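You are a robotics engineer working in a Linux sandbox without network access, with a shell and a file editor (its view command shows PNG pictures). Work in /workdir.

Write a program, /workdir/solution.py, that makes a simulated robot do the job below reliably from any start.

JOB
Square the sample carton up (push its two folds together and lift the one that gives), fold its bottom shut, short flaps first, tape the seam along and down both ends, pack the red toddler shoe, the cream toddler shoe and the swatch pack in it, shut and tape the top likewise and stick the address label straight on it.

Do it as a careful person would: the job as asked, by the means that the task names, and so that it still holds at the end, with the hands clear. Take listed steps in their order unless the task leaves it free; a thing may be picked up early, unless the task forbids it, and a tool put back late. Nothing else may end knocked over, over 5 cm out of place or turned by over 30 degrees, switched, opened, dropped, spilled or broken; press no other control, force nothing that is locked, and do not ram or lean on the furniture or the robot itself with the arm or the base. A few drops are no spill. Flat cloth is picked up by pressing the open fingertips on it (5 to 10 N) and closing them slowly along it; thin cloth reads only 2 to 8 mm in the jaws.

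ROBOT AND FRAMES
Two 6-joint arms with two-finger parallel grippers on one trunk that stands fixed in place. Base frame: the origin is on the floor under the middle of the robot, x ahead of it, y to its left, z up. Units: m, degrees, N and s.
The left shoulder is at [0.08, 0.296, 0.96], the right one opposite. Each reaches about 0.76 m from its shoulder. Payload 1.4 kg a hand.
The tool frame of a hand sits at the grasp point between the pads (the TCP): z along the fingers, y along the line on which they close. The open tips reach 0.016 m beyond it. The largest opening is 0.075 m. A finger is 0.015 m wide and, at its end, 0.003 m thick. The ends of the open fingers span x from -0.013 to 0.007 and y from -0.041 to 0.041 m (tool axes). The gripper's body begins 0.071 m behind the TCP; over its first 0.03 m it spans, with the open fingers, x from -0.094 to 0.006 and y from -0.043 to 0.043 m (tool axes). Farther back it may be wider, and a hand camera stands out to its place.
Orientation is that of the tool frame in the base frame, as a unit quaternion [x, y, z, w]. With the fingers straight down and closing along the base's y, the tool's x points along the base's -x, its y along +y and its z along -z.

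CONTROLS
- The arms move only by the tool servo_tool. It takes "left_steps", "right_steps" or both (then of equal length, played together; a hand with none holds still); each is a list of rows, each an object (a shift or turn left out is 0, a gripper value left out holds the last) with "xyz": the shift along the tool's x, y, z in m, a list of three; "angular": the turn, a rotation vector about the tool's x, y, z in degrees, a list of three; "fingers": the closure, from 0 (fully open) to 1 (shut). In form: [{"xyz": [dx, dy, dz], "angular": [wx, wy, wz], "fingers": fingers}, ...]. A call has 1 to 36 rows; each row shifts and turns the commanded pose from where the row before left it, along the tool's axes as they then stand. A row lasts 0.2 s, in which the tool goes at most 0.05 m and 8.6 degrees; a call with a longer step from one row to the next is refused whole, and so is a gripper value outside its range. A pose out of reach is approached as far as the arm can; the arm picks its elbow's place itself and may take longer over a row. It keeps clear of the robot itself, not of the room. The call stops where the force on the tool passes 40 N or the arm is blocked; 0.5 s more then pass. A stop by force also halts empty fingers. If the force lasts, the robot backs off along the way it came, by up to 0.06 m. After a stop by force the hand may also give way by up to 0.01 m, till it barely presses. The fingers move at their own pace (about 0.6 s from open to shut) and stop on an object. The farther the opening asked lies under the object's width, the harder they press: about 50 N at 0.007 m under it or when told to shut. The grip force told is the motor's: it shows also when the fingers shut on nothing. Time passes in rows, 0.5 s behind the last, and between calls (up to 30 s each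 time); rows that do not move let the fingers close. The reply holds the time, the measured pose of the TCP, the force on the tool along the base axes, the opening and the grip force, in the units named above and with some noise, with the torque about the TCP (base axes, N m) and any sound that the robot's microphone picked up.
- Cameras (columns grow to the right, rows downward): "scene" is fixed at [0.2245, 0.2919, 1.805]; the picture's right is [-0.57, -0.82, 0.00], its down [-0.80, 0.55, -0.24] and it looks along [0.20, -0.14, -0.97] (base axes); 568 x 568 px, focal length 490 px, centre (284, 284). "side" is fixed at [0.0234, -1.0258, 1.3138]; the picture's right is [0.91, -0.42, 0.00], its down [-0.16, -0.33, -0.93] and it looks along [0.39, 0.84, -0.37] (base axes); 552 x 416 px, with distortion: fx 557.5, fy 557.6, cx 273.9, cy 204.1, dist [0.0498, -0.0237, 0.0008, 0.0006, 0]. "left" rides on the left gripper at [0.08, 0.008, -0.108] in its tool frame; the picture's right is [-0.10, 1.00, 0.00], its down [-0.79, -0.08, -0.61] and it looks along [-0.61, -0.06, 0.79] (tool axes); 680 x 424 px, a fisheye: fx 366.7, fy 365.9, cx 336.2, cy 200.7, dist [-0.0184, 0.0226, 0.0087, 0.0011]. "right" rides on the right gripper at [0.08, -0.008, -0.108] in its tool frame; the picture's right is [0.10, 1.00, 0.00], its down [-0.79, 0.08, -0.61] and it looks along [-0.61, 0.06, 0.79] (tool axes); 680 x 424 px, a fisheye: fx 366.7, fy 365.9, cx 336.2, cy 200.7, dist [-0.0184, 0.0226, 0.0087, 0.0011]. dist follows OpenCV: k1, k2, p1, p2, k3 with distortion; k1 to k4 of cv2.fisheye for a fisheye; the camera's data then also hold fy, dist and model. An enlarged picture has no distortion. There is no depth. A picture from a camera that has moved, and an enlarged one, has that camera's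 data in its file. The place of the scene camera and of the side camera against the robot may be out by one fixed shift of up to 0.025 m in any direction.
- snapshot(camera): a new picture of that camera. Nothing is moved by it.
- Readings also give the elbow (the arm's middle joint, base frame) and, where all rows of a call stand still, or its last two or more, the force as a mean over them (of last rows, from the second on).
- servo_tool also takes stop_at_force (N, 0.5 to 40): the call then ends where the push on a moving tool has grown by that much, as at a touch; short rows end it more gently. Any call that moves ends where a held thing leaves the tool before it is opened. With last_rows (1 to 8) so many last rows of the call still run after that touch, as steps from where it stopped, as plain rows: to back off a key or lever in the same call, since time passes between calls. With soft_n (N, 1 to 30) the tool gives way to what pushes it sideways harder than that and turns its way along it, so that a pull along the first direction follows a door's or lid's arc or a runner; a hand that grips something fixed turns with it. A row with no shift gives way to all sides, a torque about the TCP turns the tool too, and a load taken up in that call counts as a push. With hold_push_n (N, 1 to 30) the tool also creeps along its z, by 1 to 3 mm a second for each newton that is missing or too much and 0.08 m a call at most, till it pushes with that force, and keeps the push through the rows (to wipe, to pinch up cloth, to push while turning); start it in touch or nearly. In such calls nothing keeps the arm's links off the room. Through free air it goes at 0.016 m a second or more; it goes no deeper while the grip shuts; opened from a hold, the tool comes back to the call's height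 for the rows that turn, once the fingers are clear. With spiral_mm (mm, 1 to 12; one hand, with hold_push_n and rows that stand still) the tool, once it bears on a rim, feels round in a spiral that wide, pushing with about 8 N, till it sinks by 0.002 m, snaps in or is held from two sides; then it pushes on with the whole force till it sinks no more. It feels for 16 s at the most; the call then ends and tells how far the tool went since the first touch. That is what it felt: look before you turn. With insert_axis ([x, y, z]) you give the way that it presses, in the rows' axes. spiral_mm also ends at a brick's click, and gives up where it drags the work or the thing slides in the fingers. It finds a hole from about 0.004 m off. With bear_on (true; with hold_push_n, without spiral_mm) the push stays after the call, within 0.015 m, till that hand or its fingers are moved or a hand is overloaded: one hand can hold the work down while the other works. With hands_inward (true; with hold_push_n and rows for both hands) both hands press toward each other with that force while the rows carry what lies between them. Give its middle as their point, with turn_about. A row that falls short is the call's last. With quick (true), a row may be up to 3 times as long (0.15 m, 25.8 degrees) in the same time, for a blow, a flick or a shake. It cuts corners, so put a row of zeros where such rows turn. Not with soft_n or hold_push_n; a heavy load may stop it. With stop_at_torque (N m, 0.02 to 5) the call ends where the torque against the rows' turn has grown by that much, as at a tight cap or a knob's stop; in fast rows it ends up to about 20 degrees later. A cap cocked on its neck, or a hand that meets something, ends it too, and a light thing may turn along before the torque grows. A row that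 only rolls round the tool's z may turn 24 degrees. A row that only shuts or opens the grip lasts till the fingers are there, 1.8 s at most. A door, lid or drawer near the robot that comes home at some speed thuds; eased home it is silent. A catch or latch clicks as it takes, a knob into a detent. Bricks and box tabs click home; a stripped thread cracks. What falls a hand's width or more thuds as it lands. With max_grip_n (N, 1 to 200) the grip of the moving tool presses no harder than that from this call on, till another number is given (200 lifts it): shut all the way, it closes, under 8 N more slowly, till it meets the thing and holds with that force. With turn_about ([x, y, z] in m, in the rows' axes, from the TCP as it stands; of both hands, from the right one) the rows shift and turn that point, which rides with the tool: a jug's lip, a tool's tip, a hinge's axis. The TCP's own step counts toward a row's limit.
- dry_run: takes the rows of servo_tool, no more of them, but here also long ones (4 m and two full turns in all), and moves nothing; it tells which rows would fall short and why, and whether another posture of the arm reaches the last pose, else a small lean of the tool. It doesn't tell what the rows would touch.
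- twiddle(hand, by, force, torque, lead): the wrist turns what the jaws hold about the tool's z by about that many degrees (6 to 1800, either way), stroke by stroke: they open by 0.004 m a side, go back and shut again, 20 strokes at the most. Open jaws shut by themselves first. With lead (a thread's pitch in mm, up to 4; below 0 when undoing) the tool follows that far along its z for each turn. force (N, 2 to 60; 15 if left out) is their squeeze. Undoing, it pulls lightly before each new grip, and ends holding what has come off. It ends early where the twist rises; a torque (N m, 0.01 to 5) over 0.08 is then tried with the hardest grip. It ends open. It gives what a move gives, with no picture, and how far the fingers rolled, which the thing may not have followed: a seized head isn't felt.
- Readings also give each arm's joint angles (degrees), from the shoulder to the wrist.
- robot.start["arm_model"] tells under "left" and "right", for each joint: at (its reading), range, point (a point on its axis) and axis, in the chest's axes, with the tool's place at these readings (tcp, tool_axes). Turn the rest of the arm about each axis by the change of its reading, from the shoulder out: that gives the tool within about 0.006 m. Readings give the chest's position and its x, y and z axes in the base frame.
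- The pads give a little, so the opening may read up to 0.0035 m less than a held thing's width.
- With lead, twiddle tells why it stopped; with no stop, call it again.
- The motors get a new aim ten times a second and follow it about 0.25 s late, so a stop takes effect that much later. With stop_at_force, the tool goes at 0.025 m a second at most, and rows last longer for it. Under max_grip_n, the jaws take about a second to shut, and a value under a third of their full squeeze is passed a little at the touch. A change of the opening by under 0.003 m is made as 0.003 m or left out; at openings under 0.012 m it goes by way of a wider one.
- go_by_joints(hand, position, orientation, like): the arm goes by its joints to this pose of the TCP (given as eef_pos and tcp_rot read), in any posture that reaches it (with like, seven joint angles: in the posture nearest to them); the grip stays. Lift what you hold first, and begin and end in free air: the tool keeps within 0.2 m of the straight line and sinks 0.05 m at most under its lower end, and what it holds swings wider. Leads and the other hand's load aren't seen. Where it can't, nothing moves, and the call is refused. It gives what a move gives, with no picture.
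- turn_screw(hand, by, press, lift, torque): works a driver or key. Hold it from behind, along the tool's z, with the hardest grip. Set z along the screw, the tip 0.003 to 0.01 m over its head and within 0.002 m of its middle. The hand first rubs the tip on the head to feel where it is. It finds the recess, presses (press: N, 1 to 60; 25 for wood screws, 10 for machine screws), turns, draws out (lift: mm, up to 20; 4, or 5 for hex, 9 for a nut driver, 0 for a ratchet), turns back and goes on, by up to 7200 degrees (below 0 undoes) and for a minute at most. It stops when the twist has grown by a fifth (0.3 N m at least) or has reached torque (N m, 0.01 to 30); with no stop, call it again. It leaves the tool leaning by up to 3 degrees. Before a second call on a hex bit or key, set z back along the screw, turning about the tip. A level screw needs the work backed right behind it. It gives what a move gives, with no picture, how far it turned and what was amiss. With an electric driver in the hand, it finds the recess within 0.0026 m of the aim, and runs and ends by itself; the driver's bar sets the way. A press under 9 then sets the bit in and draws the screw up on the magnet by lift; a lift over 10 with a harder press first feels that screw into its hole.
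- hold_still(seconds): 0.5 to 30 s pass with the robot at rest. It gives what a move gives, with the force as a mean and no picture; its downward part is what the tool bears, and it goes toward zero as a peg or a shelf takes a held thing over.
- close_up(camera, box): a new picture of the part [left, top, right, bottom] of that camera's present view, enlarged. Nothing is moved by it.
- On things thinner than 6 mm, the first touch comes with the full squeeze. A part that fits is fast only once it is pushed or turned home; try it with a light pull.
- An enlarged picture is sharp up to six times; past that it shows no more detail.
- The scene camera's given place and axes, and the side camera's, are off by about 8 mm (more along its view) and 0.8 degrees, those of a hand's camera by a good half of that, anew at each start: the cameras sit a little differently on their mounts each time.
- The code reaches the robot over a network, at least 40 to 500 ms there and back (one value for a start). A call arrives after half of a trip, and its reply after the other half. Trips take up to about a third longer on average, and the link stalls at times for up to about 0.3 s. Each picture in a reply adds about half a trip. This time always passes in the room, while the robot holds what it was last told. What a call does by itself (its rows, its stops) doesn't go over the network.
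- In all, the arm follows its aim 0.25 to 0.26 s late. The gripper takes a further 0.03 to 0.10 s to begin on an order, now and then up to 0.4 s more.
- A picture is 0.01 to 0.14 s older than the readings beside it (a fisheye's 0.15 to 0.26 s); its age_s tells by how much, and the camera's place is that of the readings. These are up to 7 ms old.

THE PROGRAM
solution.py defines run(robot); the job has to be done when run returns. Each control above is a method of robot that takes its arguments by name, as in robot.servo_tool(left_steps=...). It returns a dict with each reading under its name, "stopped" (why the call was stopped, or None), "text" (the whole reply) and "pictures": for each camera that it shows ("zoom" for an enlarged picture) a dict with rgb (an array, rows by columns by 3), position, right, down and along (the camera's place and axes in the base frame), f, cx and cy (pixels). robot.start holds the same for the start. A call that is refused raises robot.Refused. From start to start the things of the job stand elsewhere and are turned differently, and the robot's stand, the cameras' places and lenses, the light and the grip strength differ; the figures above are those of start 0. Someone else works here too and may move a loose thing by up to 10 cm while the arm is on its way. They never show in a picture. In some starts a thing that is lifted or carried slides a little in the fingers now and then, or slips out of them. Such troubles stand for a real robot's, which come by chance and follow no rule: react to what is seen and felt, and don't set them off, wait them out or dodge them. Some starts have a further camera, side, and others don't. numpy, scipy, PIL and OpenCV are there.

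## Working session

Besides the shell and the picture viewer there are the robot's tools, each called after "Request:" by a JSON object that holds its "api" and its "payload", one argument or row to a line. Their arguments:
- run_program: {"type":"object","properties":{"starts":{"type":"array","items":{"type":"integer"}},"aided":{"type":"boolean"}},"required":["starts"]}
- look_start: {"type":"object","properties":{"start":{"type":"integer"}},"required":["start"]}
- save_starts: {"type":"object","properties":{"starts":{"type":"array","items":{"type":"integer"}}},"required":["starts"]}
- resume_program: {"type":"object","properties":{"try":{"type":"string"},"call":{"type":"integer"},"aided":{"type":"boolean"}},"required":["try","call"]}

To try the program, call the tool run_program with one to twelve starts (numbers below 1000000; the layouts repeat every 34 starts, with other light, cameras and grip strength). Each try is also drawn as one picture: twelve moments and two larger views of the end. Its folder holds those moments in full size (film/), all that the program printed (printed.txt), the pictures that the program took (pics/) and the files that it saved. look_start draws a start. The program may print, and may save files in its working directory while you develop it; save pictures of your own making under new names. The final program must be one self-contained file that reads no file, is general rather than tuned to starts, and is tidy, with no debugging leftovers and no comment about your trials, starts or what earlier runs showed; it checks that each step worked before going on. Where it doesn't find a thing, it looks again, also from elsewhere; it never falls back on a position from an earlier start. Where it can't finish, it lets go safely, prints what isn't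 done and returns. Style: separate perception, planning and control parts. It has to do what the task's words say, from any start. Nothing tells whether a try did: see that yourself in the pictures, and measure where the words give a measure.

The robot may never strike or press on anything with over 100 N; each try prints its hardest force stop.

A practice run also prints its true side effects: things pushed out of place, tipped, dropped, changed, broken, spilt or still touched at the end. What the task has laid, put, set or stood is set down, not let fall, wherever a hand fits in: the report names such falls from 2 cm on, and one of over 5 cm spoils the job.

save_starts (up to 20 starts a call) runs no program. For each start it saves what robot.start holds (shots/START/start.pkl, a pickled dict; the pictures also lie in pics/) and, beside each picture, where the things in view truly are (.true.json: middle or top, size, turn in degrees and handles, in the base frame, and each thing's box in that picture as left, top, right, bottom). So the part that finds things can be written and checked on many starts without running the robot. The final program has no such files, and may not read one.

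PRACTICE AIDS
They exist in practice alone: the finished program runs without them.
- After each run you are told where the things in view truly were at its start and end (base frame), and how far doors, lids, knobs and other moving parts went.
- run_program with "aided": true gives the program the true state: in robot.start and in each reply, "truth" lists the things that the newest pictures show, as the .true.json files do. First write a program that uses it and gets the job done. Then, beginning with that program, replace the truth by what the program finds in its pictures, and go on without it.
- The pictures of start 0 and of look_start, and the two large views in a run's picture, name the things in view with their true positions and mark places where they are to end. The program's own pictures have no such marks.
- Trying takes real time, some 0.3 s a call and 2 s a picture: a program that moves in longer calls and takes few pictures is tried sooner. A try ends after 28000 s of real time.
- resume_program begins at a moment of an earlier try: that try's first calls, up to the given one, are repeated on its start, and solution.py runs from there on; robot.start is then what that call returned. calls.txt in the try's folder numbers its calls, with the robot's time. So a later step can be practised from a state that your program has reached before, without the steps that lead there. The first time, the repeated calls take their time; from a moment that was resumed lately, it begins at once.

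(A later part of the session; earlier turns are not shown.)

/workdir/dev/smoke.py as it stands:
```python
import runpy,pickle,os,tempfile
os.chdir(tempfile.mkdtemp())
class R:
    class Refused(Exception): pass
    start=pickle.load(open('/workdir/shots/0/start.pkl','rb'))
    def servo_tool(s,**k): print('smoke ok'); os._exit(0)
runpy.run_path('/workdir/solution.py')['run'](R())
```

```bash
cd /workdir && cat src/a_geometry.py | sed -n 130,400p; cat src/d_control.py
```

```text
    def link(pitch):
        pitch = np.radians(pitch)[..., None]
        return out * np.sin(pitch) + UP * np.cos(pitch)

    elbow = arm_base(hand) + out * SHOULDER_OFFSET + UPPER_ARM * link(q[1])
    forearm_end = elbow + FOREARM * link(q[1] + q[2] - FOREARM_CRANK)
    pitch = q[1] + q[2] + q[3]
    axes = swing @ turn(LEFTWARD, pitch) @ turn(AHEAD, side * (90 - q[4])) @ turn(UP, -side * q[5])
    return forearm_end + WRIST_LINK * link(pitch) + axes @ WRIST_TO_TCP, axes, elbow, forearm_end


def inverse(hand, tcp, axes):
    """Joint angles for one or many tool poses, and how many degrees they keep from the arm's limits."""
    side = SIDE[hand]
    wrist = tcp - axes @ WRIST_TO_TCP - arm_base(hand)
    swing = np.degrees(np.arctan2(wrist[..., 1], wrist[..., 0]))
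    local = turn(UP, -swing) @ axes
    x, z = local[..., 0], local[..., 2]
    pitch = (np.arctan2(z[..., 0], z[..., 2]) + np.pi / 4) % (2 * np.pi) - np.pi / 4
    unrolled = np.stack([np.cos(pitch), 0 * pitch, -np.sin(pitch)], -1)
    roll = np.arctan2((x * np.cross(z, unrolled)).sum(-1), (x * unrolled).sum(-1))
    out = np.hypot(wrist[..., 0], wrist[..., 1]) - SHOULDER_OFFSET - WRIST_LINK * np.sin(pitch)
    rise = wrist[..., 2] - WRIST_LINK * np.cos(pitch)
    reach = np.hypot(out, rise)
    bend = np.arccos(np.clip((reach ** 2 - UPPER_ARM ** 2 - FOREARM ** 2) / (2 * UPPER_ARM * FOREARM), -1, 0.998))
    shoulder = np.arctan2(out, rise) - np.arctan2(FOREARM * np.sin(bend), UPPER_ARM + FOREARM * np.cos(bend))
    elbow = bend + math.radians(FOREARM_CRANK)
    sideways = np.pi / 2 + side * np.arcsin(np.clip(z[..., 1], -1, 1))
    joints = np.degrees(np.stack([0 * roll, shoulder, elbow, pitch - shoulder - elbow, sideways, -side * roll], -1))
    joints[..., 0] = -side * swing
    slack = np.minimum(joints - JOINT_LOW, JOINT_HIGH - joints).min(-1)
    return joints, np.minimum(slack, (UPPER_ARM + FOREARM - 0.003 - reach) * 800)


def jacobian(hand, joints):
    """Motion of the tool (m and rad, base axes) for each radian of each joint."""
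    tcp, axes, _, _ = forward(hand, joints + np.vstack([np.zeros(6), np.eye(6) * 0.01]))
    return np.vstack([(tcp[1:] - tcp[0]).T, np.radians(rotvec(axes[1:] @ axes[0].T)).T]) / math.radians(0.01)


@dataclass(frozen=True)
class Aim:
    """Brings the tool's point `at` to `point`, pushing there and bearing a weight that acts at `weight_at`."""
    point: np.ndarray
    axes: np.ndarray
    opening: float = 0.0
    push: np.ndarray = field(default_factory=ZERO.copy)
    at: np.ndarray = field(default_factory=TIPS.copy)
    weight: float = 0.0
    weight_at: np.ndarray = field(default_factory=ZERO.copy)

    @property
    def tcp(self):
        return self.point - self.axes @ self.at

    def shifted(self, by, **changes):
        return replace(self, point=self.point + by, **changes)

    def carried(self, old, new):
        """The same aim at work that has gone from one place to another."""
        turned = yaw(new.heading - old.heading)
        return replace(self, point=at_height(new.centre + turned @ (self.point - old.centre), self.point[2]),
                       axes=turned @ self.axes, push=turned @ self.push)

    def toward(self, goal, share):
        start = self.tcp + self.axes @ goal.at
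        return replace(goal, point=start + (goal.point - start) * share, axes=slerp(self.axes, goal.axes, share),
                       push=self.push + (goal.push - self.push) * share,
                       weight=self.weight + (goal.weight - self.weight) * share)


# --- The carton ---

LENGTH, WIDTH, HEIGHT, FLAP, BOARD = 0.24, 0.17, 0.101, 0.0855, 0.0036
OPEN, SPRUNG, SHUT = (0, 0, 0), (90, 50, 50), (90, 90, 90)


@dataclass(frozen=True)
class Placed:
    """Something that stands on the table; `along` is its long side."""
    centre: np.ndarray
    heading: float

    @property
    def axes(self):
        return yaw(self.heading)

    @property
    def along(self):
        return self.axes[:, 0]

    @property
    def across(self):
        return self.axes[:, 1]

    def spot(self, along, across, z):
        return at_height(self.centre + self.along * along + self.across * across, z)

    def moved(self, dx, dy, turned=0):
        return replace(self, centre=self.centre + (dx, dy, 0), heading=self.heading + turned)

    def block(self, along, across, low, high):
        """The box that spans these ranges in the thing's own axes, with heights over the table."""
        return Box(self.spot(sum(along) / 2, sum(across) / 2, TABLE + (low + high) / 2), self.axes,
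                   ((along[1] - along[0]) / 2, (across[1] - across[0]) / 2, (high - low) / 2))


class FlatCarton(Placed):
    """The carton before it is squared up; `along` runs from the fold that stays down to the one that gives."""
    HALF = (LENGTH + WIDTH) / 2

    def boxes(self):
        panels = []
        for size, along, height, slope, deep in ((LENGTH, -WIDTH, 0.002, 0, 0.137), (WIDTH, LENGTH, 0.005, 2, 0.133),
                                                 (WIDTH, -LENGTH, 0.009, 2, 0.133), (LENGTH, WIDTH, 0.012, 0, 0.137)):
            centre, axes = self.spot(along / 2, 0, TABLE + height), self.axes @ turn(LEFTWARD, -slope)
            panels += [Box(centre, axes, (size / 2, deep - FLAP, BOARD / 2)), Box(centre, axes, (size / 2 - 0.003, deep, BOARD / 2))]
        return panels


@dataclass(frozen=True)
class Carton(Placed):
    """The squared carton; `along` runs from the left hand's end to the right hand's.

    `upper` and `lower` hold the angles of the (short, near, far) flaps; while the carton lies, `upper` is its near end.
    """
    upper: tuple = OPEN
    lower: tuple = OPEN
    lying: bool = False
    shear: float = 0.0

    @property
    def middle(self):
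        if self.lying:
            return at_height(self.centre, TABLE + WIDTH / 2 * cos_sin(self.shear)[0] + BOARD)
        return at_height(self.centre, TABLE + HEIGHT / 2 + (FLAP if self.lower == OPEN else BOARD / 2))

    @property
    def balance_point(self):
        """The empty carton's centre of weight, which lies toward its open end."""
        return self.middle + (-self.across if self.lying else UP) * 0.013 * ((self.upper == OPEN) - (self.lower == OPEN))

    @property
    def rim(self):
        """Height of the upper long flaps' creases."""
        return self.middle[2] + HEIGHT / 2

    @property
    def top(self):
        return self.rim + BOARD / 2

    def tipped(self):
        """The carton after a quarter turn in which its near side goes up."""
        if self.lying:
            return replace(self, lying=False)
        return replace(self, lying=True, upper=self.lower, lower=self.upper, shear=0.0)

    def flattened(self):
        """The lying carton as it would be if it fell flat."""
        return FlatCarton(self.spot(WIDTH / 2 * (1 + cos_sin(self.shear)[1]), 0, TABLE), self.heading)

    def on_flap(self, outward, angle, radius, gap=0.0):
        """A point over an upper flap, given the way that its wall faces, and the direction that folds the flap."""
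        short = abs(outward @ self.along) > 0.5
        c, s = cos_sin(angle)
        crease = at_height(self.centre + outward * (LENGTH if short else WIDTH) / 2, self.rim - BOARD * short)
        folding = -UP * s - outward * c
        return crease + (UP * c - outward * s) * radius - folding * gap, folding

    def hollow(self):
        """The room between the walls and the open flaps."""
        return self.block((-LENGTH / 2, LENGTH / 2), (-WIDTH / 2, WIDTH / 2), 0, self.rim + FLAP - TABLE)

    def surround(self):
        """Thick walls round the hollow, which no part of a hand can straddle."""
        hollow = self.hollow()
        return [replace(hollow, centre=hollow.centre + sign * way) for sign in (1, -1) for way in (self.along * LENGTH, self.across * WIDTH)]

    def boxes(self):
        side, tube = (UP, -self.across) if self.lying else (self.across, UP)
        side = turn(tube, self.shear) @ side
        panels = []
        for kind, run, size, offset in ((0, side, WIDTH, self.along * (LENGTH + BOARD) / 2),
                                        (1, self.along, LENGTH, side * (WIDTH + BOARD) / 2)):
            crease = HEIGHT / 2 - BOARD * (1 - kind)
            for sign in (1, -1):
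                wall = self.middle + sign * offset
                inward = np.cross(tube, run) * (sign if kind == 0 else -sign)
                panels.append(Box(wall, np.column_stack([run, tube, inward]), (size / 2, crease, BOARD / 2)))
                for end, angles in ((tube, self.upper), (-tube, self.lower)):
                    c, s = cos_sin(angles[kind * (1 + (sign > 0))])
                    out = end * c + inward * s
                    panels.append(Box(wall + end * crease + out * FLAP / 2, np.column_stack([run, out, inward * c - end * s]),
                                      (size / 2 - 0.003, FLAP / 2, BOARD / 2)))
        return panels


# --- The other things ---

@dataclass(frozen=True)
class Gun(Placed):
    """The tape gun, head first. It is canted from its proper side about its length, and its head is pitched up.

    RESTS holds the cant and pitch in which it can come to rest; the points below are taken from its middle.
    """
    cant: float = 0.0
    pitch: float = 0.0
    RESTS = ((0, 0), (180, 0), (90, 7), (270, 22))
    GRIPPED, SQUEEZE = (0.015, 0.047), 200
    HANDLE, GRIP, ROLL, ROLLER = np.array([[-0.0868, -0.0175, 0], [-0.056, -0.0175, -0.002], [0.036, 0.007, 0], [0.141, -0.050, 0]])
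    ROLL_RADIUS, ROLLER_RADIUS, HALF_WIDTH = 0.0555, 0.012, 0.029
    WEIGHT, WEIGHT_AT = 5.4, np.array([0.02, 0, 0])

    @property
    def frame(self):
        return self.axes @ turn(LEFTWARD, -self.pitch) @ turn(AHEAD, self.cant)

    def point(self, of):
        """Where a point of it lies while its roll rests on the table."""
        c, s = cos_sin(self.cant)
        roll_height = self.HALF_WIDTH * abs(c) + self.ROLL_RADIUS * abs(s)
        return at_height(self.centre, TABLE + roll_height - self.frame[2] @ self.ROLL) + np.asarray(of) @ self.frame.T

    def part(self, middle, half):
        return [Box(self.point(middle), self.frame, half)]

    def wheel(self, middle, radius, half_width):
        centre, frame = self.point(middle), self.frame
        return [Box(centre, frame @ yaw(angle), (radius, 0.41 * radius, half_width)) for angle in (0, 45, 90, 135)]

    def handle(self):
        return self.part(self.HANDLE, (0.0615, 0.0095, 0.014))

    def plate(self):
        """The side plate that joins handle, roll and roller."""
        pieces = ((0.004, -0.006, 0.052, 0.028), (0.069, -0.02, 0.013, 0.024), (0.1, -0.034, 0.02, 0.014), (0.13, -0.047, 0.012, 0.007))
        return [box for x, y, *half in pieces for box in self.part((x, y, 0.001 - self.HALF_WIDTH), (*half, 0.001))]

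    def boxes(self):
        head = self.part((0.117, -0.0315, 0), (0.037, 0.0315, self.HALF_WIDTH))
        return self.handle() + self.wheel(self.ROLL, self.ROLL_RADIUS, self.HALF_WIDTH) + head

    def is_like(self, other):
        return (self.cant == other.cant and np.linalg.norm((self.centre - other.centre)[:2]) < 0.028
                and abs(wrap(self.heading - other.heading)) < 15)


class Shoe(Placed):
    """`along` points to the toe, off whose dome the jaws would slide; GRIPS is where they hold (least, liked, most)."""
    SIZE, GRIPPED, SQUEEZE, GRIPS = (0.141, 0.05, 0.045), (0.026, 0.048), 25, (-0.024, -0.012, -0.003)

    def boxes(self):
        length, width, height = self.SIZE
        return [self.block((-length / 2, length / 2), (-width / 2, width / 2), 0, height)]


class Swatch(Shoe):
    SIZE, GRIPPED, GRIPS = (0.075, 0.046, 0.025), (0.034, 0.056), (-0.018, 0, 0.018)


class Label(Placed):
    """The label; `along` points to the end that stands out of its feeder."""
    HALF, GRIPPED, SQUEEZE = (0.057, 0.038), (-0.001, 0.002), 200
    FEEDER_HEIGHT = 0.075

    def sheet(self):
        return [Box(self.centre, self.axes, (*self.HALF, 0.0002))]

    def boxes(self):
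        return self.sheet() + [self.block((-0.086, 0.034), (-0.06, 0.06), 0, self.FEEDER_HEIGHT)]


# ======================================================================================================
# CONTROL
# ======================================================================================================

JOINT_FRICTION = np.array([0.33, 0.9, 0.85, 0.85, 0.8, 0.85])
JOINT_STIFFNESS = np.radians([80, 80, 80, 10, 10, 10.0])
ROWS_PER_CALL, ROW_SHIFT, ROW_TURN = 36, 0.049, 8.5
SLIGHT_LACK = 0.022


class Blocked(Trouble):
    """A move ended before its last row."""


class Arms:
    """Drives the soft arms: each command leads its aim by what joint friction, pushes and loads take away."""

    def __init__(self, robot):
        self.robot = robot
        self.reading = robot.start
        self.heard = ''
        self.error = {hand: (np.zeros(6), ZERO) for hand in SIDE}
        self.command, self.doubt, self.sense, self.aim = {}, {}, {}, {}
        for hand in SIDE:
            self.aim[hand] = Aim(ZERO, EYE, self.opening(hand))
            self._restart(hand)

    def read_pose(self, hand):
        return np.array(self.reading[hand + '_eef_pos']), Rotation.from_quat(self.reading[hand + '_tcp_rot']).as_matrix()

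    def pose(self, hand):
        """Pose of the tool, with the measured error of the readings taken out."""
        offsets, shift = self.error[hand]
        tcp, axes, _, _ = forward(hand, self.joints(hand) + offsets)
        return tcp + shift, axes

    def point(self, hand):
        """Where the aimed point of the tool has got to."""
        tcp, axes = self.pose(hand)
        return tcp + axes @ self.aim[hand].at

    def lag(self, hand):
        return self.aim[hand].point - self.point(hand)

    def joints(self, hand):
        return np.delete(self.reading[hand + '_joint angles'], 2)

    def true_joints(self, hand):
        """The joint angles with which a flawless arm would have the tool's pose."""
        return inverse(hand, *self.pose(hand))[0]

    def correct(self, error):
        """Takes up each arm's measured joint offsets and shift."""
        self.error = error
        for hand in SIDE:
            tcp, axes = self.pose(hand)
            self.aim[hand] = Aim(tcp, axes, self.aim[hand].opening, at=ZERO)

    def opening(self, hand):
        return self.reading[hand + '_grip_width']

    def wait(self, seconds):
        self.reading = self.robot.hold_still(seconds=seconds)

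    def grip(self, hand, opening, force=200):
        self.aim[hand] = replace(self.aim[hand], opening=opening)
        self.reading = self.robot.servo_tool(**{hand + '_steps': [{'fingers': 1 - opening / FULL_OPENING}]}, max_grip_n=force)
        self.doubt[hand] += 9 * ('out of reach' in self.reading['text'])

    def settle(self, *hands):
        """Takes out what free hands still lack of their aims."""
        for _ in range(2):
            late = [hand for hand in hands if np.linalg.norm(self.lag(hand)) > 0.0025]
            for hand in late:
                self.doubt[hand] += 3
            if late:
                self.move({hand: [self.aim[hand]] for hand in late})

    def relieve(self, hand):
        """Raises a hand until it no longer presses on what it has set down, so that it does not lunge when it opens."""
        for _ in range(5):
            if self.reading[hand + '_contact_force'][2] > 6.5:
                self.work({hand: [self.aim[hand].shifted(UP * 0.006)]})

    def where(self, hand):
        """The aim at which the hand would rest where it is."""
        return replace(self.aim[hand], point=self.point(hand), axes=self.pose(hand)[1], push=ZERO)

    def work(self, paths, step=0.012, swing=5):
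        """Moves hands that are in touch with something."""
        self.move(paths, step, swing, free=False)

    def move(self, paths, step=0.03, swing=7, free=True):
        """Takes the hands through their lists of aims in step with each other."""
        self.heard = ''
        for _ in range(4):
            paths = self._play(self._sample(paths, step, swing), free)
            if not paths:
                return
        raise Blocked('the fingers keep catching')

    def _play(self, fine, free):
        """Gives the aims that remain if the robot stops because open fingers have lost touch with the work."""
        leads = {hand: self._lead(hand, aims, free) for hand, aims in fine.items()}
        poses = {hand: list(zip(*forward(hand, lead[0])[:2], [aim.opening for aim in fine[hand]])) for hand, lead in leads.items()}
        goals = [dict(zip(poses, together)) for together in zip(*poses.values())]
        done = 0
        while done <= len(goals):
            rows = list(itertools.islice(self._rows(goals + goals[-1:], done), ROWS_PER_CALL))
            played, lost = self._send([row for _, row in rows])
            done = (math.floor if played == ROWS_PER_CALL else math.ceil)(rows[played - 1][0])
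            if lost and not fine.get(lost, [self.aim[lost]])[-1].opening:
                raise Blocked('what the fingers held has left them')
            if lost:
                return {hand: aims[min(done, len(aims)) - 1:] for hand, aims in fine.items()}
        for hand, (commands, expected, sense) in leads.items():
            self.aim[hand], self.sense[hand] = fine[hand][-1], sense
            self.doubt[hand] += 0.25
            if free and np.allclose(self.command[hand][0], poses[hand][-1][0]):
                self._reckon(hand, *forward(hand, commands[-1] + self.joints(hand) - expected)[:2])
        return None

    def _reckon(self, hand, tcp, axes):
        """Draws the command, which is known only as a sum of rows, toward the one that the readings point to."""
        old_tcp, old_axes = self.command[hand]
        off = max(np.linalg.norm(tcp - old_tcp) / 0.02, angle_between(old_axes, axes) / 6)
        doubt = self.doubt[hand] + 3 * (off > 0.5)
        trust = doubt / (doubt + 1) / max(off, 1)
        self.command[hand], self.doubt[hand] = (old_tcp + (tcp - old_tcp) * trust, slerp(old_axes, axes, trust)), doubt * (1 - trust)

    def _rows(self, goals, first):
        """Poses no more than a row apart, each with the number of goals that are reached by then."""
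        last = dict(self.command)
        for index in range(first, len(goals)):
            legs = {hand: (*last[hand][:2], *pose) for hand, pose in goals[index].items()}
            count = math.ceil(max(max(np.linalg.norm(p1 - p0) / ROW_SHIFT, angle_between(r0, r1) / ROW_TURN, 1)
                                  for p0, r0, p1, r1, _ in legs.values()))
            for share in np.arange(1, count + 1) / count:
                yield index + share, {hand: (p0 + (p1 - p0) * share, slerp(r0, r1, share), opening)
                                      for hand, (p0, r0, p1, r1, opening) in legs.items()}
            last = goals[index]

    def _send(self, rows):
        """One call. Tells how many rows were played, for a row that falls short is the last, and which hand lost its hold."""
        before, steps = [self.command] + rows, {hand + '_steps': [] for hand in rows[0]}
        for last, row in zip(before, rows):
            for hand, (tcp, axes, opening) in row.items():
                back = last[hand][1].T
                steps[hand + '_steps'].append({'xyz': (back @ (tcp - last[hand][0])).tolist(), 'angular': rotvec(back @ axes).tolist(),
                                               'fingers': float(np.clip(1 - opening / FULL_OPENING, 0, 1))})
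        self.reading = self.robot.servo_tool(**steps)
        text, reason = self.reading['text'], self.reading['stopped']
        self.heard += ' '.join(line for line in text.splitlines() if 'heard' in line)
        if reason:
            for hand in SIDE:
                self._restart(hand)
            lost = re.search(r'row (\d+) \((left|right) hand\): the held thing left', reason)
            if not lost:
                raise Blocked(reason)
            return int(lost[1]), lost[2]
        short = re.findall(r'(left|right) hand out of reach.*?row (\d+).*?short by ([\d.]+) m', text)
        played = min([int(row) for _, row, _ in short] + [len(rows)])
        self.command = {**self.command, **{hand: pose[:2] for hand, pose in rows[played - 1].items()}}
        for hand, _, lack in short:
            (p0, r0), (p1, r1) = before[played - 1][hand][:2], self.command[hand]
            back = min((float(lack) + 1e-4) / (np.linalg.norm(p1 - p0) + 1e-4), 1)
            self.command[hand], self.doubt[hand] = (p1 + (p0 - p1) * back, slerp(r1, r0, back)), 9.0
        if any(float(lack) > SLIGHT_LACK for _, _, lack in short):
            self.aim = {hand: self.where(hand) for hand in SIDE}
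            raise Blocked('the aim is out of reach')
        return played, None

    def _restart(self, hand):
        """Takes up the place where the hand stands as its command."""
        self.command[hand], self.doubt[hand], self.sense[hand] = self.read_pose(hand), 9.0, np.zeros(6)
        self.aim[hand] = self.where(hand)

    def _sample(self, paths, step, swing):
        fine = {hand: [self.aim[hand]] for hand in paths}
        for index in range(max(len(path) for path in paths.values())):
            legs = {hand: (fine[hand][-1], path[min(index, len(path) - 1)]) for hand, path in paths.items()}
            count = max(max(np.linalg.norm(goal.tcp - start.tcp) / step, angle_between(start.axes, goal.axes) / swing,
                            np.linalg.norm(goal.push - start.push) / 4, abs(goal.weight - start.weight) / 0.5, 1)
                        for start, goal in legs.values())
            count = math.ceil(count - 1e-3)
            for hand, (start, goal) in legs.items():
                fine[hand] += [start.toward(goal, (row + 1) / count) for row in range(count)]
        return fine

    def _lead(self, hand, aims, free):
        """Joint commands for the aims, where the joints should then end, and which way each last turned."""
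        offsets, shift = self.error[hand]
        wanted = inverse(hand, np.array([aim.tcp - shift for aim in aims]), np.array([aim.axes for aim in aims]))[0] - offsets
        wanted = wanted.clip(JOINT_LOW + 1, JOINT_HIGH - 1)
        expected, sense, commands = self.joints(hand) if free else wanted[0], self.sense[hand], []
        for index, aim in enumerate(aims):
            change = wanted[max(index, 1)] - expected
            moving = np.abs(change) > (0.12 if free else 0.03)
            sense = np.where(moving, np.sign(change), sense)
            if index:
                expected = np.where(moving, wanted[index], expected)
            lift = UP * aim.weight
            wrench = np.r_[aim.push + lift, np.cross(aim.axes @ aim.at, aim.push) + np.cross(aim.axes @ aim.weight_at, lift)]
            give = jacobian(hand, wanted[index]).T @ wrench / JOINT_STIFFNESS if wrench.any() else 0
            commands.append(np.clip(expected + JOINT_FRICTION * sense + give, JOINT_LOW + 0.3, JOINT_HIGH - 0.3))
        return np.array(commands), expected, sense
```

```bash
cd /workdir && cat mk.sh t.sh u.sh v.sh; ls runs | tail -14; ls runs/072_start134 | head -40
```

```text
#!/bin/bash
cd /workdir; (cat src/[a-e]_*.py; echo "RES='$RES'.split(); STOP=${STOP:-99}; HELP=${HELP:-1}; SHOTS=${SHOTS:-1}; RETRY=${RETRY:-0}"; cat dev/h.py $EXTRA) > solution.py && python3 -m py_compile solution.py
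[ -n "$RES" ] || python3 -u dev/smoke.py
#!/bin/bash
# t.sh NNN S from to [regex]: compact trace between two calls
awk -v a=$3 -v b=$4 '{if($1+0>0)c=$1+0; if($1=="pic")c=$2+0} c>=a&&c<=b' /workdir/runs/$1_start$2/trace.txt | grep -v '^ *[0-9]* *[0-9]*s settle' | grep -E "${5:-.}" | sed -E 's/follow.travel/f/; s/tape_left_half/T/; s/stand_aside/aside/; s/\.tries//; s/ +/ /g; s/^ ?([0-9]+) [0-9]+s/\1/; s/ [bt]:[-01,]*( |$)/ /g; s/ [bt]:[-01,]*( |$)/ /g; s/close_up scene|snapshot//' | cut -c1-170
#!/bin/bash
/workdir/t.sh "$@" | sed -E 's/ w(89|9[012])//; s/ t-?(89|90) / /; s/ b:(89|90|-),(89|90|-),(89|90|-),(89|90|-)//; s/\.ROUND\././' | awk '{k=""; if(match($0,/ c\[[^]]*\] h-?[0-9]*/)){k=substr($0,RSTART,RLENGTH); if(k==p) $0=substr($0,1,RSTART-1) substr($0,RSTART+RLENGTH); p=k} if(match($0,/ t:[-0-9,]*/)){k=substr($0,RSTART,RLENGTH); if(k==q) $0=substr($0,1,RSTART-1) substr($0,RSTART+RLENGTH); q=k} print}' | cut -c1-125
#!/bin/bash
# v.sh RUN START STEP [exclude regex] : compact trace of one step
sed -n "/=== $3 /,/=== $(($3+1)) /p" /workdir/runs/$1_start$2/trace.txt | grep -Ev "pic |settle|follow|come\.|===${4:+|$4}" | sed -E 's/ b:[-0-9,]*//g; s/ +[0-9]+s / /; s/ t-?[0-9]+ w[0-9]+//; s/fold\.//; s/ +/ /g; s/ 79[123]\]/]/; s/tape_left_half/T/; s/lay_strip/L/; s/take2\.//' | awk '{k=""; if(match($0,/ c\[[^]]*\] h-?[0-9]*/)){k=substr($0,RSTART,RLENGTH); if(k==p) $0=substr($0,1,RSTART-1) substr($0,RSTART+RLENGTH); p=k} if(match($0,/ t:[-0-9,]*/)){k=substr($0,RSTART,RLENGTH); if(k==q) $0=substr($0,1,RSTART-1) substr($0,RSTART+RLENGTH); q=k} print}' | cut -c1-${W:-100}
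070_start120
071_start121
072_start123
072_start124
072_start125
072_start126
072_start127
072_start128
072_start129
072_start130
072_start131
072_start132
072_start133
072_start134
calls.txt
ck0.pkl
ck244.pkl
ck253.pkl
ck262.pkl
ck294.pkl
ck319.pkl
ck32.pkl
ck353.pkl
ck379.pkl
ck390.pkl
ck421.pkl
ck51.pkl
ck66.pkl
ck87.pkl
ck99.pkl
film
film.png
log.pkl
pics
printed.txt
see.pkl
solution.py
trace.txt
```

```bash
cd /workdir && for s in 124 126 132 133 134; do echo "-- $s"; grep -v '^$' runs/072_start$s/printed.txt | cut -c1-150 | head -14; done; W=130 ./v.sh 072 134 14 | head -150
```

```text
-- 124
Trying again: the tape does not cover the seam.
Trying again: the fingers missed the cream shoe.
Trying again: what the fingers held has left them.
done 1846.3
-- 126
Trying again: the tape does not cover the seam.
Trying again: the fingers missed the cream shoe.
Trying again: the fingers missed the label.
done 1548.2
-- 132
Trying again: the tape does not cover the seam.
Trying again: the fingers missed the swatch pack.
Trying again: the arms have no room for it.
Trying again: the arms have no room for it.
Trying again: the arms have no room for it.
Trying again: the arms have no room for it.
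FAILED 8 pack the swatch pack GivenUp(Trouble('the arms have no room for it'))
-- 133
Trying again: a long flap stands up again.
Trying again: a long flap stands up again.
done 1738.8
-- 134
Trying again: a flap does not go down.
Trying again: the tape does not cover the seam.
Trying again: a flap does not go down.
Trying again: a flap does not go down.
Trying again: a flap does not go down.
Trying again: a flap does not go down.
Trying again: a flap does not go down.
FAILED 14 tape the top GivenUp(Trouble('a flap does not go down'))
 SEE gun [449 176] 14.5 err [-5 -5] 0.5 
428 handle.SQUEEZE l[0 2 -1]f7 r[1 -2 -1]f7 c[269 -71] h-91 t:87,87,52,52 
429 handle.WORK l[2 5 -4]f7 r[-1 0 -3]f7 c[412 -94] h-119 
430 handle.EASE l[0 2 -6] r[3 -2 1] 
431 handle.GO l[-2 3 -8] r[-1 -1 -1] 
 SEE carton 0.3s [409 -98] -120.0 err [-3 -4] -0.3 
 PLAN strain 0.03
435 use_gun.HOLD r[3 -1 1]f15 t:90,90,90,90 
438 grasp.GRASP l[1 1 0] t:-,90,90,90 
439 grip left 0.000 -> 0.0218 ('red tape gun', True, 'in tool', '[-61 19 19]', 'at', '[455 178 769]', 15.0, 0)
441 lift.use_gun.LIFT l[-2 0 -1] H[-57 18 21] 
 HELD droop 6.5 slide 11.0
445 L l[-5 0 -3] t:90,90,90,90 H[-61 17 19] 
446 L l[2 -1 0]f10 H[-59 20 19] rip
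447 L l[14 4 4]f10 H[-60 21 19] 
448 L l[19 7 6]f10 H[-60 22 18] snap
449 L l[-1 -1 2] H[-60 19 19] 
450 L l[0 -4 8]f8 r[2 -2 0]f17 H[-55 15 16] 
451 L l[1 -3 10]f8 H[-55 15 16] 
452 L l[0 -3 -2]f8 H[-55 16 16] rip
453 L l[-1 -2 -4]f8 H[-54 15 16] rip
454 L l[-2 -1 -5]f8 H[-55 16 16] snap rip
455 L l[-2 -1 -7]f8 H[-54 15 16] rip
456 L l[-2 -1 -6]f8 H[-54 16 17] 
457 L l[-1 -8 7] r[3 -1 1]f15 H[-58 16 19] 
458 L.CUT l[1 -4 3] H[-60 20 19] snap
459 L.GO l[2 -2 12] H[-58 18 16] 
 HELD droop 1.0 slide 12.0
465 L l[0 -2 -1] H[-62 15 19] 
466 L l[4 -2 0]f10 H[-58 20 20] 
467 L l[18 5 5]f10 H[-59 21 20] rip
468 L l[24 7 7]f10 H[-61 22 20] snap
469 L l[5 -5 9] H[-60 19 20] 
470 L l[4 -5 15]f8 r[3 -3 0]f17 H[-54 14 16] rip
471 L l[5 -7 19]f8 H[-56 15 17] 
472 L l[4 -6 7]f8 H[-55 16 17] 
473 L l[3 -5 6]f8 H[-54 16 17] rip
474 L l[3 -5 4]f8 H[-54 16 17] snap rip
475 L l[3 -5 3]f8 H[-55 15 17] rip
476 L l[3 -4 3]f8 H[-55 15 17] 
477 L l[4 -10 19] r[4 -1 1]f15 H[-58 17 19] 
478 L.CUT l[3 -8 9] H[-60 19 19] snap
479 L.GO l[6 -4 18] H[-59 18 18] 
 HELD droop 1.5 slide 12.5
485 L l[-1 0 0] H[-61 15 21] 
486 L l[2 -3 2]f10 H[-58 21 21] 
487 L l[16 3 5]f10 H[-60 21 21] 
488 L l[23 7 8]f10 H[-61 23 20] 
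489 L l[2 -3 7] H[-60 19 20] 
490 L l[3 -6 14]f8 r[3 -3 1]f17 H[-55 15 18] 
491 L l[3 -6 20]f8 H[-55 14 18] 
492 L l[3 -5 5]f8 H[-54 15 18] 
493 L l[3 -5 4]f8 H[-55 16 18] 
494 L l[3 -5 4]f8 H[-55 17 18] 
495 L l[3 -5 5]f8 H[-54 16 18] 
496 L l[-1 -8 7] r[4 -1 2]f15 H[-58 18 20] 
497 L.CUT l[3 -7 8] H[-59 19 21] 
498 L.GO l[3 -5 16] H[-59 17 19] 
503 put_back l[-4 0 -3] t:-,90,90,90 H[-61 17 22] 
504 grip left 0.055 -> 0.0547 ('red tape gun', True, 'in tool', '[-66 14 19]', 'at', '[462 182 769]', 14.0, 0)
505 release l[3 0 4] t:90,90,90,90 
506 use_gun.RELEASE r[3 -3 -1] t:89,89,89,89 
 SEE carton 0.2s [409 -98] -119.9 err [-3 -4] -0.1 
!! Trying again: the tape does not cover the seam.
509 draw_back.let_go.tape l[0 0 5] r[1 3 1] 
 SEE carton 0.1s [409 -98] -119.8 
 SEE carton 0.8s NONE 
 SEE carton 0.2s [408 -96] -120.1 
 PLAN strain 0.00
520 push_flaps.PRESS l[30 -22 8]f18 t:90,90,89,90 
!! Trying again: a flap does not go down.
521 draw_back.let_go.T l[1 -2 2] r[2 0 1] t:89,89,89,90 
 SEE carton 0.4s [409 -97] -119.9 
 SEE carton 0.8s NONE 
 SEE carton 0.1s [408 -95] -120.1 
 PLAN strain 0.00
531 push_flaps.PRESS l[35 -24 8]f18 
!! Trying again: a flap does not go down.
532 draw_back.let_go.T l[0 -1 4] r[0 1 3] 
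 SEE carton 2.5s [409 -97] -120.0 
 SEE carton 0.8s NONE 
 SEE carton 0.4s [408 -95] -120.1 
 PLAN strain 0.00
542 push_flaps.PRESS l[34 -23 8]f18 t:90,90,89,90 
!! Trying again: a flap does not go down.
543 draw_back.let_go.T l[1 0 1] r[2 0 4] t:89,89,89,90 
 SEE carton 3.8s NONE 
 SEE carton 0.4s [409 -97] -120.0 
 SEE carton 0.9s NONE 
 SEE carton 0.2s [408 -95] -120.0 
 PLAN strain 0.00
554 push_flaps.PRESS l[31 -23 7]f18 t:90,90,89,90 
!! Trying again: a flap does not go down.
555 draw_back.let_go.T l[-2 2 0] r[-1 1 -2] t:89,89,89,90 
 SEE carton 0.8s [409 -97] -120.0 
 SEE carton 0.6s [408 -95] -120.1 
 PLAN strain 0.00
564 push_flaps.PRESS l[30 -21 8]f18 t:90,90,89,90 
!! Trying again: a flap does not go down.
565 draw_back.let_go.T l[0 1 3] r[-1 -2 2] t:89,89,89,90 
 SEE carton 0.4s [409 -97] -119.8 
 SEE carton 0.8s NONE 
 SEE carton 0.3s [408 -95] -120.1 
 PLAN strain 0.00
576 push_flaps.PRESS l[34 -22 8]f18 
TROUBLE a flap does not go down
!! FAILED 14 tape the top GivenUp(Trouble('a flap does not go down'))
```

```bash
cd /workdir && grep -h HELD runs/072_start1*/trace.txt | awk '{printf "%s/%s ", $3, $5} END {print ""}'; for s in 124 125 126 127 128 129 130 132 133 134; do echo -n "$s: "; grep -h HELD runs/072_start$s/trace.txt | awk '{printf "%s/%s ", $3, $5} END {print ""}'; done; cat an/ends.py; grep -n "def find_held_gun" -A32 src/b_perception.py; cat dev/h.py | head -150
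```

```text
4.5/8.0 5.0/11.5 8.5/11.0 6.0/11.0 5.0/5.5 2.5/15.5 1.5/15.5 5.0/15.5 5.0/15.0 7.0/5.5 0.5/3.0 4.5/5.0 5.0/6.0 4.0/5.0 4.0/2.5 -0.5/-1.0 0.0/-0.5 0.5/-1.0 -0.5/-3.5 0.5/-3.0 0.5/-4.0 6.0/-16.0 2.0/1.5 -1.0/2.5 -3.5/5.5 -1.5/0.0 -1.5/0.0 1.5/2.5 1.0/1.0 4.5/5.5 5.0/4.0 3.0/1.0 4.5/0.0 -1.5/-6.0 -1.5/-2.0 -1.5/-5.5 0.0/0.5 2.5/8.5 -2.0/7.0 -1.0/-3.5 1.0/-1.5 0.5/-1.5 4.0/12.0 4.5/8.0 0.5/8.5 0.5/9.0 6.5/11.0 1.0/12.0 1.5/12.5 
124: 4.5/8.0 5.0/11.5 8.5/11.0 6.0/11.0 5.0/5.5 
125: 2.5/15.5 1.5/15.5 5.0/15.5 5.0/15.0 
126: 7.0/5.5 0.5/3.0 4.5/5.0 5.0/6.0 4.0/5.0 4.0/2.5 
127: -0.5/-1.0 0.0/-0.5 0.5/-1.0 -0.5/-3.5 0.5/-3.0 0.5/-4.0 
128: 6.0/-16.0 2.0/1.5 -1.0/2.5 -3.5/5.5 
129: -1.5/0.0 -1.5/0.0 1.5/2.5 1.0/1.0 
130: 4.5/5.5 5.0/4.0 3.0/1.0 4.5/0.0 
132: -1.5/-6.0 -1.5/-2.0 -1.5/-5.5 
133: 0.0/0.5 2.5/8.5 -2.0/7.0 -1.0/-3.5 1.0/-1.5 0.5/-1.5 
134: 4.0/12.0 4.5/8.0 0.5/8.5 0.5/9.0 6.5/11.0 1.0/12.0 1.5/12.5 
"""per strip: true run of the roller at END, lag on the leg, true leg depths and rips"""
from pl import *
import re,glob,pickle
H={}; exec(open('../dev/h.py').read().split('def _true_carton')[1].split('def _mm')[0].join(['def _true_carton','']),M.__dict__,H)
def one(d):
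    L=load(d[8:]); c0=L[0][1]['call']; T={};C=[];c=None
    for e in L:
        t=names(e[2].get('truth')); T.update(t); c=H['_true_carton'](T,set(t)) or c; C.append(c)
    S=[]
    for l in open(d+'/trace.txt'):
        if '!!' in l and S: S[-1]['msg']=S[-1].get('msg') or l[17:45].strip()
        if '===' in l and S: S[-1].setdefault('msg','-')
        if not re.search(r'roll\.|s lay_strip +l',l): continue
        i=int(l.split()[0])
        if not S or i>S[-1]['calls'][-1][0]+2: S.append({'run':d[9:11]+':'+d[17:],'calls':[]})
        g=names(L[i-c0][2].get('truth')).get('red tape gun'); c=C[i-c0]; h=wrap(heading_of(c[2][:,0])+90,180)-90
        lag=np.array(list(map(int,re.search(r' l\[(.*?)\]',l)[1].split())))@yaw(h)*[-1,1,1]; p=None; a=0
        if g:
            a=90-(math.degrees(math.asin(min(1,np.diff(g['foot_top_z'])[0]/.3315)))-22.15); cs=cos_sin(a)
            r=g['centre']+yaw(g['yaw'])@[.141*cs[1]-.05*cs[0],0,-.141*cs[0]-.05*cs[1]]
            p=((r-c[1])@yaw(h)*[-1,1,1]-[0,0,.0523])*1000
        S[-1]['calls'].append((i,lag,p,a,l.count(' rip'),'snap' in l))
    return S
if __name__=='__main__':
    from multiprocessing import Pool
    R=sum(Pool(2).map(one,[d for r in sys.argv[1:] for d in sorted(glob.glob('../runs/%s_start*'%r))]),[]); pickle.dump(R,open('ends.pkl','wb'))
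    last=None
    for s in R:
        c=s['calls']
        if len(c)<3 or c[1][2] is None: continue
        if s['run']!=last: print('\n'+s['run'],end=' '); last=s['run']
        e=c[2][2] if c[2][2] is not None else [0,0,0]
        print('| e%d'%(e[0] if len(c)>3 else c[1][2][0]+74),end=' ')
        if len(c)>7 and c[-1][2] is not None and c[4][2] is not None: print('w%d z%d..%d r%d'%(c[6][1][0],c[4][2][2],c[-1][2][2],sum(x[4] for x in c[4:])),end=' ')
        else: print('X',end=' ')
        if s.get('msg','-')!='-': print(s['msg'][4:24],end=' ')
323:def find_held_gun(look, middle, axes):
324-    """By the two rims of its roll: how far the gun has drooped in the fingers from this pose, and how far it lies to the side."""
325-    spokes = turn(UP, np.arange(0, 360, 5)) @ AHEAD
326-    spokes = spokes[spokes @ axes.T @ unit(look.view.origin - middle) > 0.3]
327-    rims = Gun.ROLL + np.vstack([spokes * Gun.ROLL_RADIUS + UP * side for side in (-0.024, 0.024)])
328-    droops, slides = np.array(list(itertools.product(np.arange(-8, 16, 0.5), np.arange(-0.016, 0.016, 0.0005)))).T
329-    offsets = slides[:, None] - np.sin(np.radians(droops))[:, None] * (rims - Gun.GRIP)[:, 0]
330-    points, step = middle + rims @ axes.T + offsets[..., None] * axes[:, 2], 0.0012 * axes[:, 2]
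331-    contrasts = [look.at(image, points + step) - look.at(image, points - step) for image in (np.log(look.bright) / 2, look.red, look.yellow)]
332-    sharpness = np.tanh(np.linalg.norm(contrasts, axis=0) / 0.2).mean(1) - (droops / 60) ** 2 - (slides / 0.06) ** 2
333-    best = sharpness.argmax()
334-    return (droops[best], slides[best] * axes[:, 2]) if sharpness[best] > 0.45 else (0.0, ZERO)
335-
336-
337-def heel_share(look, shoe, mask):
338-    return look.at(mask, [shoe.spot(-back, aside, TABLE + 0.03) for back in np.linspace(0.01, 0.055, 10) for aside in (-0.008, 0, 0.008)]).mean()
339-
340-
341-def as_shoe(look, mask, insole=None):
342-    """The part of a mask that has the size of a shoe and covers the insole, which shows at the heel's end.
343-
344-    The heel stands higher than the toe, so in a slanting view the shoe seems longer and turned.
345-    """
346-    for part, place, length, width in look.patches(mask, TABLE + 0.02, 0.0035):
347-        slant = (place.centre - look.view.origin) / (look.view.origin[2] - TABLE)
348-        along, across, _ = np.abs(slant @ place.axes)
349-        if (0.125 - 0.015 * along < length < 0.157 + 0.045 * along and 0.041 < width < 0.062 + 0.015 * across and in_reach(place)
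350-                and (insole is None or part[insole].mean() > 0.8)):
351-            points = look.view.on_level(np.argwhere(part)[:, ::-1], TABLE + 0.02)[:, :2]
352-            shoe = Shoe(place.centre, heading_of(np.linalg.eigh(np.cov(points.T))[1][:, 1]))
353-            shoe = replace(shoe, centre=shoe.centre + shoe.across * ((points.mean(0) - shoe.centre[:2]) @ shoe.across[:2]))
354-            shoe = max((shoe, shoe.moved(0, 0, 180)), key=lambda shoe: heel_share(look, shoe, ~look.reddish if insole is None else insole))
355-            return shoe.moved(0, 0, 15 * slant @ shoe.across - 2)

# ---------------- dev harness ----------------
import sys as _sys, pickle as _pk, time as _time, traceback as _tb, os as _os
np.set_printoptions(precision=3, suppress=True, linewidth=200)
_logf = None
_print = print
def _p(*a):
    _print(*a, file=_logf, flush=True)
def _print2(*a):
    _p('!!', *a); _print(*a)
class _Rec:
    def __init__(s, robot, calls):
        s._r = robot; s.Refused = robot.Refused; s._f = open('log.pkl', 'wb'); s.calls = calls; s.start = robot.start; s.T = {}; s.fresh = set(); s.npic = 0; s.time = 0
        s._note(robot.start); _pk.dump(('start', {'call': calls}, s._code(robot.start)), s._f)
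    def _note(s, r):
        s.time = r.get('time', s.time); s.fresh = set()
        for t in r.get('truth') or []:
            n = t['name']
            if n == 'toddler shoe': n = 'red shoe' if t['size'][2] < 0.0445 else 'cream shoe'
            n = n.replace('sample carton ', ''); s.T[n] = t; s.fresh.add(n)
    @staticmethod
    def _code(r): return {**r, 'pictures': {k: {**p, 'rgb': cv2.imencode('.png', np.asarray(p['rgb'], np.uint8))[1]} for k, p in r.get('pictures', {}).items()}}
    def __getattr__(s, name):
        def call(**kw):
            r = getattr(s._r, name)(**kw); s.calls += 1; s._note(r); _pk.dump((name, kw, s._code(r)), s._f); s._f.flush()
            if r.get('pictures'): _p('   pic', s.calls, name, kw['camera'])
            return r
        return call
def _true_carton(T, fresh):
    th = [abs(o - T[k]['now']) for k, o in (('right wall', 0), ('left wall', 0), ('back wall', 180)) if k in fresh]
    def fit(t):
        c, s = cos_sin(t); u = np.array([c, 0, s]); n = np.array([-s, 0, c]); A = []; B = []
        mid = {'front': np.zeros(3), 'left': np.array([-.12, 0, .0018]) + .085 * u + .0018 * n, 'right': np.array([.12, 0, .0018]) + .085 * u - .0018 * n, 'back': .17 * u + [0, 0, .0036]}
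        for k, m in mid.items():
            if k + ' wall' in fresh: A.append(m); B.append(T[k + ' wall']['centre'])
            for e, sg in (('bottom', -1), ('top', 1)):
                if f'{k} {e} flap' in fresh: A.append(m + LEFTWARD * sg * (.0505 if k in ('front', 'back') else .0468)); B.append(T[f'{k} {e} flap']['pivot'])
        if len(A) < 3 or np.linalg.svd(np.array(A) - np.mean(A, 0))[1][1] < .02: return None
        A = np.array(A); B = np.array(B); R, e = Rotation.align_vectors(B - B.mean(0), A - A.mean(0)); R = R.as_matrix()
        return e, B.mean(0) + R @ (.085 * u + [0, 0, .0018] - A.mean(0)), R, t
    return fit(th[0] if th else 90)
def _mm(v): return '[' + ' '.join('%d' % round(x * 1000) for x in v) + ']'
def _state(r):
    c = _true_carton(r.T, r.fresh); g = lambda k: '%d' % r.T[k]['now'] if k in r.fresh else '-'
    return ('c%s h%d t%d w%d ' % (_mm(c[1]), heading_of(c[2][:, 0]), math.degrees(math.asin(np.clip(c[2][2, 1], -1, 1))), c[3]) if c else '') + ' '.join(e[0] + ':' + ','.join(g(f'{k} {e} flap') for k in ('left', 'right', 'front', 'back')) for e in ('bottom', 'top'))
_TRUE = {'gun': ('red tape gun', Gun, 0, 360), 'label': ('address label', Label, -90, 360), 'red shoe': ('red shoe', Shoe, 0, 180), 'cream shoe': ('cream shoe', Shoe, 0, 180), 'swatch pack': ('swatch pack', Swatch, 0, 180)}
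def _held(r, job):
    k = job.held and _TRUE[job.held.name][0]
    if k not in r.fresh: return ''
    tcp, R = job.arms.pose(job.held.hand); t = r.T[k]
    return 'H%s' % _mm((t['centre'] - tcp) @ R) + (' y%d t%d' % (t['yaw'], t['tilt']) if job.held.name != 'gun' else '')
def _hook(r, job):
    G = globals(); move = Arms.move
    def move2(self, paths, *a, **k):
        f = _sys._getframe(1); tag = []
        while f and len(tag) < 3:
            if isinstance(f.f_locals.get('self'), Job) or f.f_code.co_name == 'settle': tag.append(f.f_code.co_name)
            ph = f.f_locals.get('phases') or getattr(f.f_locals.get('stroke'), 'phases', None)
            if isinstance(ph, dict):
                tag += [n.upper() for n, p in ph.items() if p is paths or n == f.f_locals.get('name')]; break
            f = f.f_back
        try: move(self, paths, *a, **k)
        finally:
            _p('%3d %4ds %-24s' % (r.calls, r.time, '.'.join(tag)), ' '.join('%s%s%s' % (h[0], _mm(self.lag(h)), 'f%d' % np.linalg.norm(self.aim[h].push) if self.aim[h].push.any() else '') for h in paths), _state(r), _held(r, job), ' '.join(w for w in self.heard.replace(',', ' ').split() if w.isalpha()))
    Arms.move = move2
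    grip = Arms.grip
    def grip2(self, hand, opening, *a):
        if SHOTS and not opening: r.snapshot(camera=hand)
        if SHOTS and opening and job.held: r.snapshot(camera=hand)
        grip(self, hand, opening, *a); tcp, R = self.pose(hand)
        n = min((n for n in r.T if n in [v[0] for v in _TRUE.values()]), key=lambda n: np.linalg.norm(tcp - r.T[n]['centre']), default=None)
        _p('%3d grip %s %.3f -> %.4f' % (r.calls, hand, opening, self.opening(hand)), n and (n, n in r.fresh, 'in tool', _mm((r.T[n]['centre'] - tcp) @ R), 'at', _mm(r.T[n]['centre']), r.T[n]['yaw'], r.T[n]['tilt']))
    Arms.grip = grip2
    def diff(tag, f, t, per):
        bad = f is None or t is not None and (np.linalg.norm((f.centre - t.centre)[:2]) > .014 or abs(wrap(f.heading - t.heading, per)) > 8)
        _p('   SEE', tag, 'NONE' if f is None else '%s %.1f' % (_mm(f.centre[:2]), f.heading), 'err %s %.1f' % (_mm((f.centre - t.centre)[:2]), wrap(f.heading - t.heading, per)) if f and t else '', 'shear %.0f' % f.shear if getattr(f, 'shear', 0) else '', 'BAD' * bool(bad and f))
        return bad
    li = Look.__init__; seef = open('see.pkl', 'wb')
    def li2(self, view, white, balls=()): li(self, view, white, balls); self.args = white, balls, r.calls
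    Look.__init__ = li2
    def rec(name, look, args, f, t):
        d = lambda o: o and (type(o).__name__, vars(o))
        _pk.dump((name, look.view.origin, look.view.axes, *look.args, [d(a) for a in args], d(f), d(t)), seef); seef.flush()
    def finder(name, fn):
        def find(look):
            f = fn(look); k, C, o, per = _TRUE[name]; t = C(np.array(r.T[k]['centre']), r.T[k]['yaw'] + o) if k in r.T else None
            rec(name, look, (), f, t)
            if name == 'gun' and (f and f.cant or k in r.fresh and r.T[k]['tilt']): _p('   CANT', f and f.cant, 'true', k in r.fresh and (r.T[k]['tilt'], r.T[k]['centre'], r.T[k]['yaw'], r.T[k]['handles'][0][2]))
            if t and not f and not (look.view.shows(look.view.project(t.centre)) and look.at(look.hidden, [t.centre])[0] < .5): return f
            return t if diff(name, f, t, per) and HELP and t else f
        return find
    for n in FINDERS: FINDERS[n] = finder(n, FINDERS[n])
    fc = G['find_carton']
    def fc2(look, e, *a, **k):
        t0 = _time.process_time(); f = fc(look, e, *a, **k); c = _true_carton(r.T, r.fresh)
        a = (e, *a); e = f or e; t = c and replace(e, centre=c[1], heading=e.heading + wrap(heading_of(c[2][:, 0]) - e.heading, 180))
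        rec('carton', look, a, f, t); free = look.hidden[look.view.silhouette(e.boxes())].mean() < .05
        return t if diff('carton %.1fs' % (_time.process_time() - t0), f, t, 180) and HELP and t and (f or free) else f
    G['find_carton'] = fc2
    fl = G['find_label_on_carton']; ib = G['is_background']
    def fl2(look, e):
        f, c = fl(look, e); k = r.T['address label']; t = Label(np.array(k['centre']), k['yaw'] - 90); rec('label over', look, (e,), f, t); tc = _true_carton(r.T, set(r.T))
        diff('label over %s z%d t%d dh %s true dh %.1f' % (_mm((t.centre - c.centre)[:2] @ c.axes[:2, :2]), (t.centre[2] - c.top) * 1000, k['tilt'], f and round(f.heading - c.heading, 1), wrap(t.heading - heading_of(tc[2][:, 0]), 180)), f, t, 180); return f, c
    G['find_label_on_carton'] = fl2
    fh = G['find_held_gun']
    def fh2(look, m, a):
        d, s = fh(look, m, a); _p('   HELD droop %.1f slide %.1f' % (d, s @ a[:, 2] * 1000)); _pk.dump(('held', look.view.origin, look.view.axes, *look.args, m, a, vars(job.carton)), seef); seef.flush(); return d, s
    G['find_held_gun'] = fh2
    def ib2(views):
        a, b = (cv2.getRectSubPix(v.rgb, (15, 9), v.project(p).tolist()).mean((0, 1)) + 4 for v, p in views); _p('   BG', views[0][0].project(views[0][1]).round(), (b / a).round(2)); return ib(views)
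    G['is_background'] = ib2
    take = Job.lift
    def take2(self, *a):
        take(self, *a)
        if SHOTS: r.snapshot(camera=self.held.hand)
    Job.lift = take2
    ready = Job.ready
    def ready2(self, plan):
        s = ready(self, plan); _p('   PLAN strain %.2f' % s.strain); return s
    Job.ready = ready2
    fr = G['find_route']
    def fr2(*a):
        t0 = _time.process_time(); w = fr(*a)
        if w[1] > .002: _p('   ROUTE', a[0], 'fails by %.3f %.1fs' % (w[1], _time.process_time() - t0))
        return w
    G['find_route'] = fr2
    solve = Calibration.solve
    def solve2(self):
        a = solve(self); c = _true_carton(r.T, r.fresh); _p('   CAL %.2f' % a, _mm(self.scene_error[0]), {h: (o.round(1), _mm(s)) for h, (o, s) in self.arm_error.items()}, c and _mm((self.flat.centre - c[1])[:2])); return a
    Calibration.solve = solve2
_CLASSES = {n: c for n, c in list(globals().items()) if isinstance(c, type) and c.__module__ == __name__}
def _blank_job():
    G = globals(); A, E = Arms, Eyes; G['Arms'] = G['Eyes'] = lambda r: None
    j = Job(None); G['Arms'], G['Eyes'] = A, E; return j
def run(robot):
    global _logf
    _logf = open('trace.txt', 'w'); r = _Rec(robot, int(RES[1]) if RES else 0); first = 0
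    class P(_pk.Pickler):
        def persistent_id(s, o): return 'robot' if o is r else o.__name__ if isinstance(o, type) and _CLASSES.get(o.__name__) is o else None
    class U(_pk.Unpickler):
        def persistent_load(s, i): return r if i == 'robot' else _CLASSES[i]
    if RES: first, job, r.T = U(open(f'/workdir/runs/{RES[0]}/ck{RES[1]}.pkl', 'rb')).load()
    else: job = Job(r)
    for k in ('carton', 'station'):
        c = getattr(job, k)
        if isinstance(c, Carton) and len(c.upper) == 2: setattr(job, k, replace(c, upper=c.upper + c.upper[1:], lower=c.lower + c.lower[1:]))
    for k, v in vars(Job(r) if not RES else _blank_job()).items(): vars(job).setdefault(k, v)
    globals()['TRIES'] = TRIES if RETRY else 1; globals()['print'] = _print2; _hook(r, job); t0 = _time.time()
    for i, (name, step) in list(enumerate(job.steps()))[first:STOP]:
        job.arms.reading = {k: v for k, v in job.arms.reading.items() if k != 'pictures'}; job.eyes.scene.rgb = job.eyes.scene.rgb[..., :0]
```

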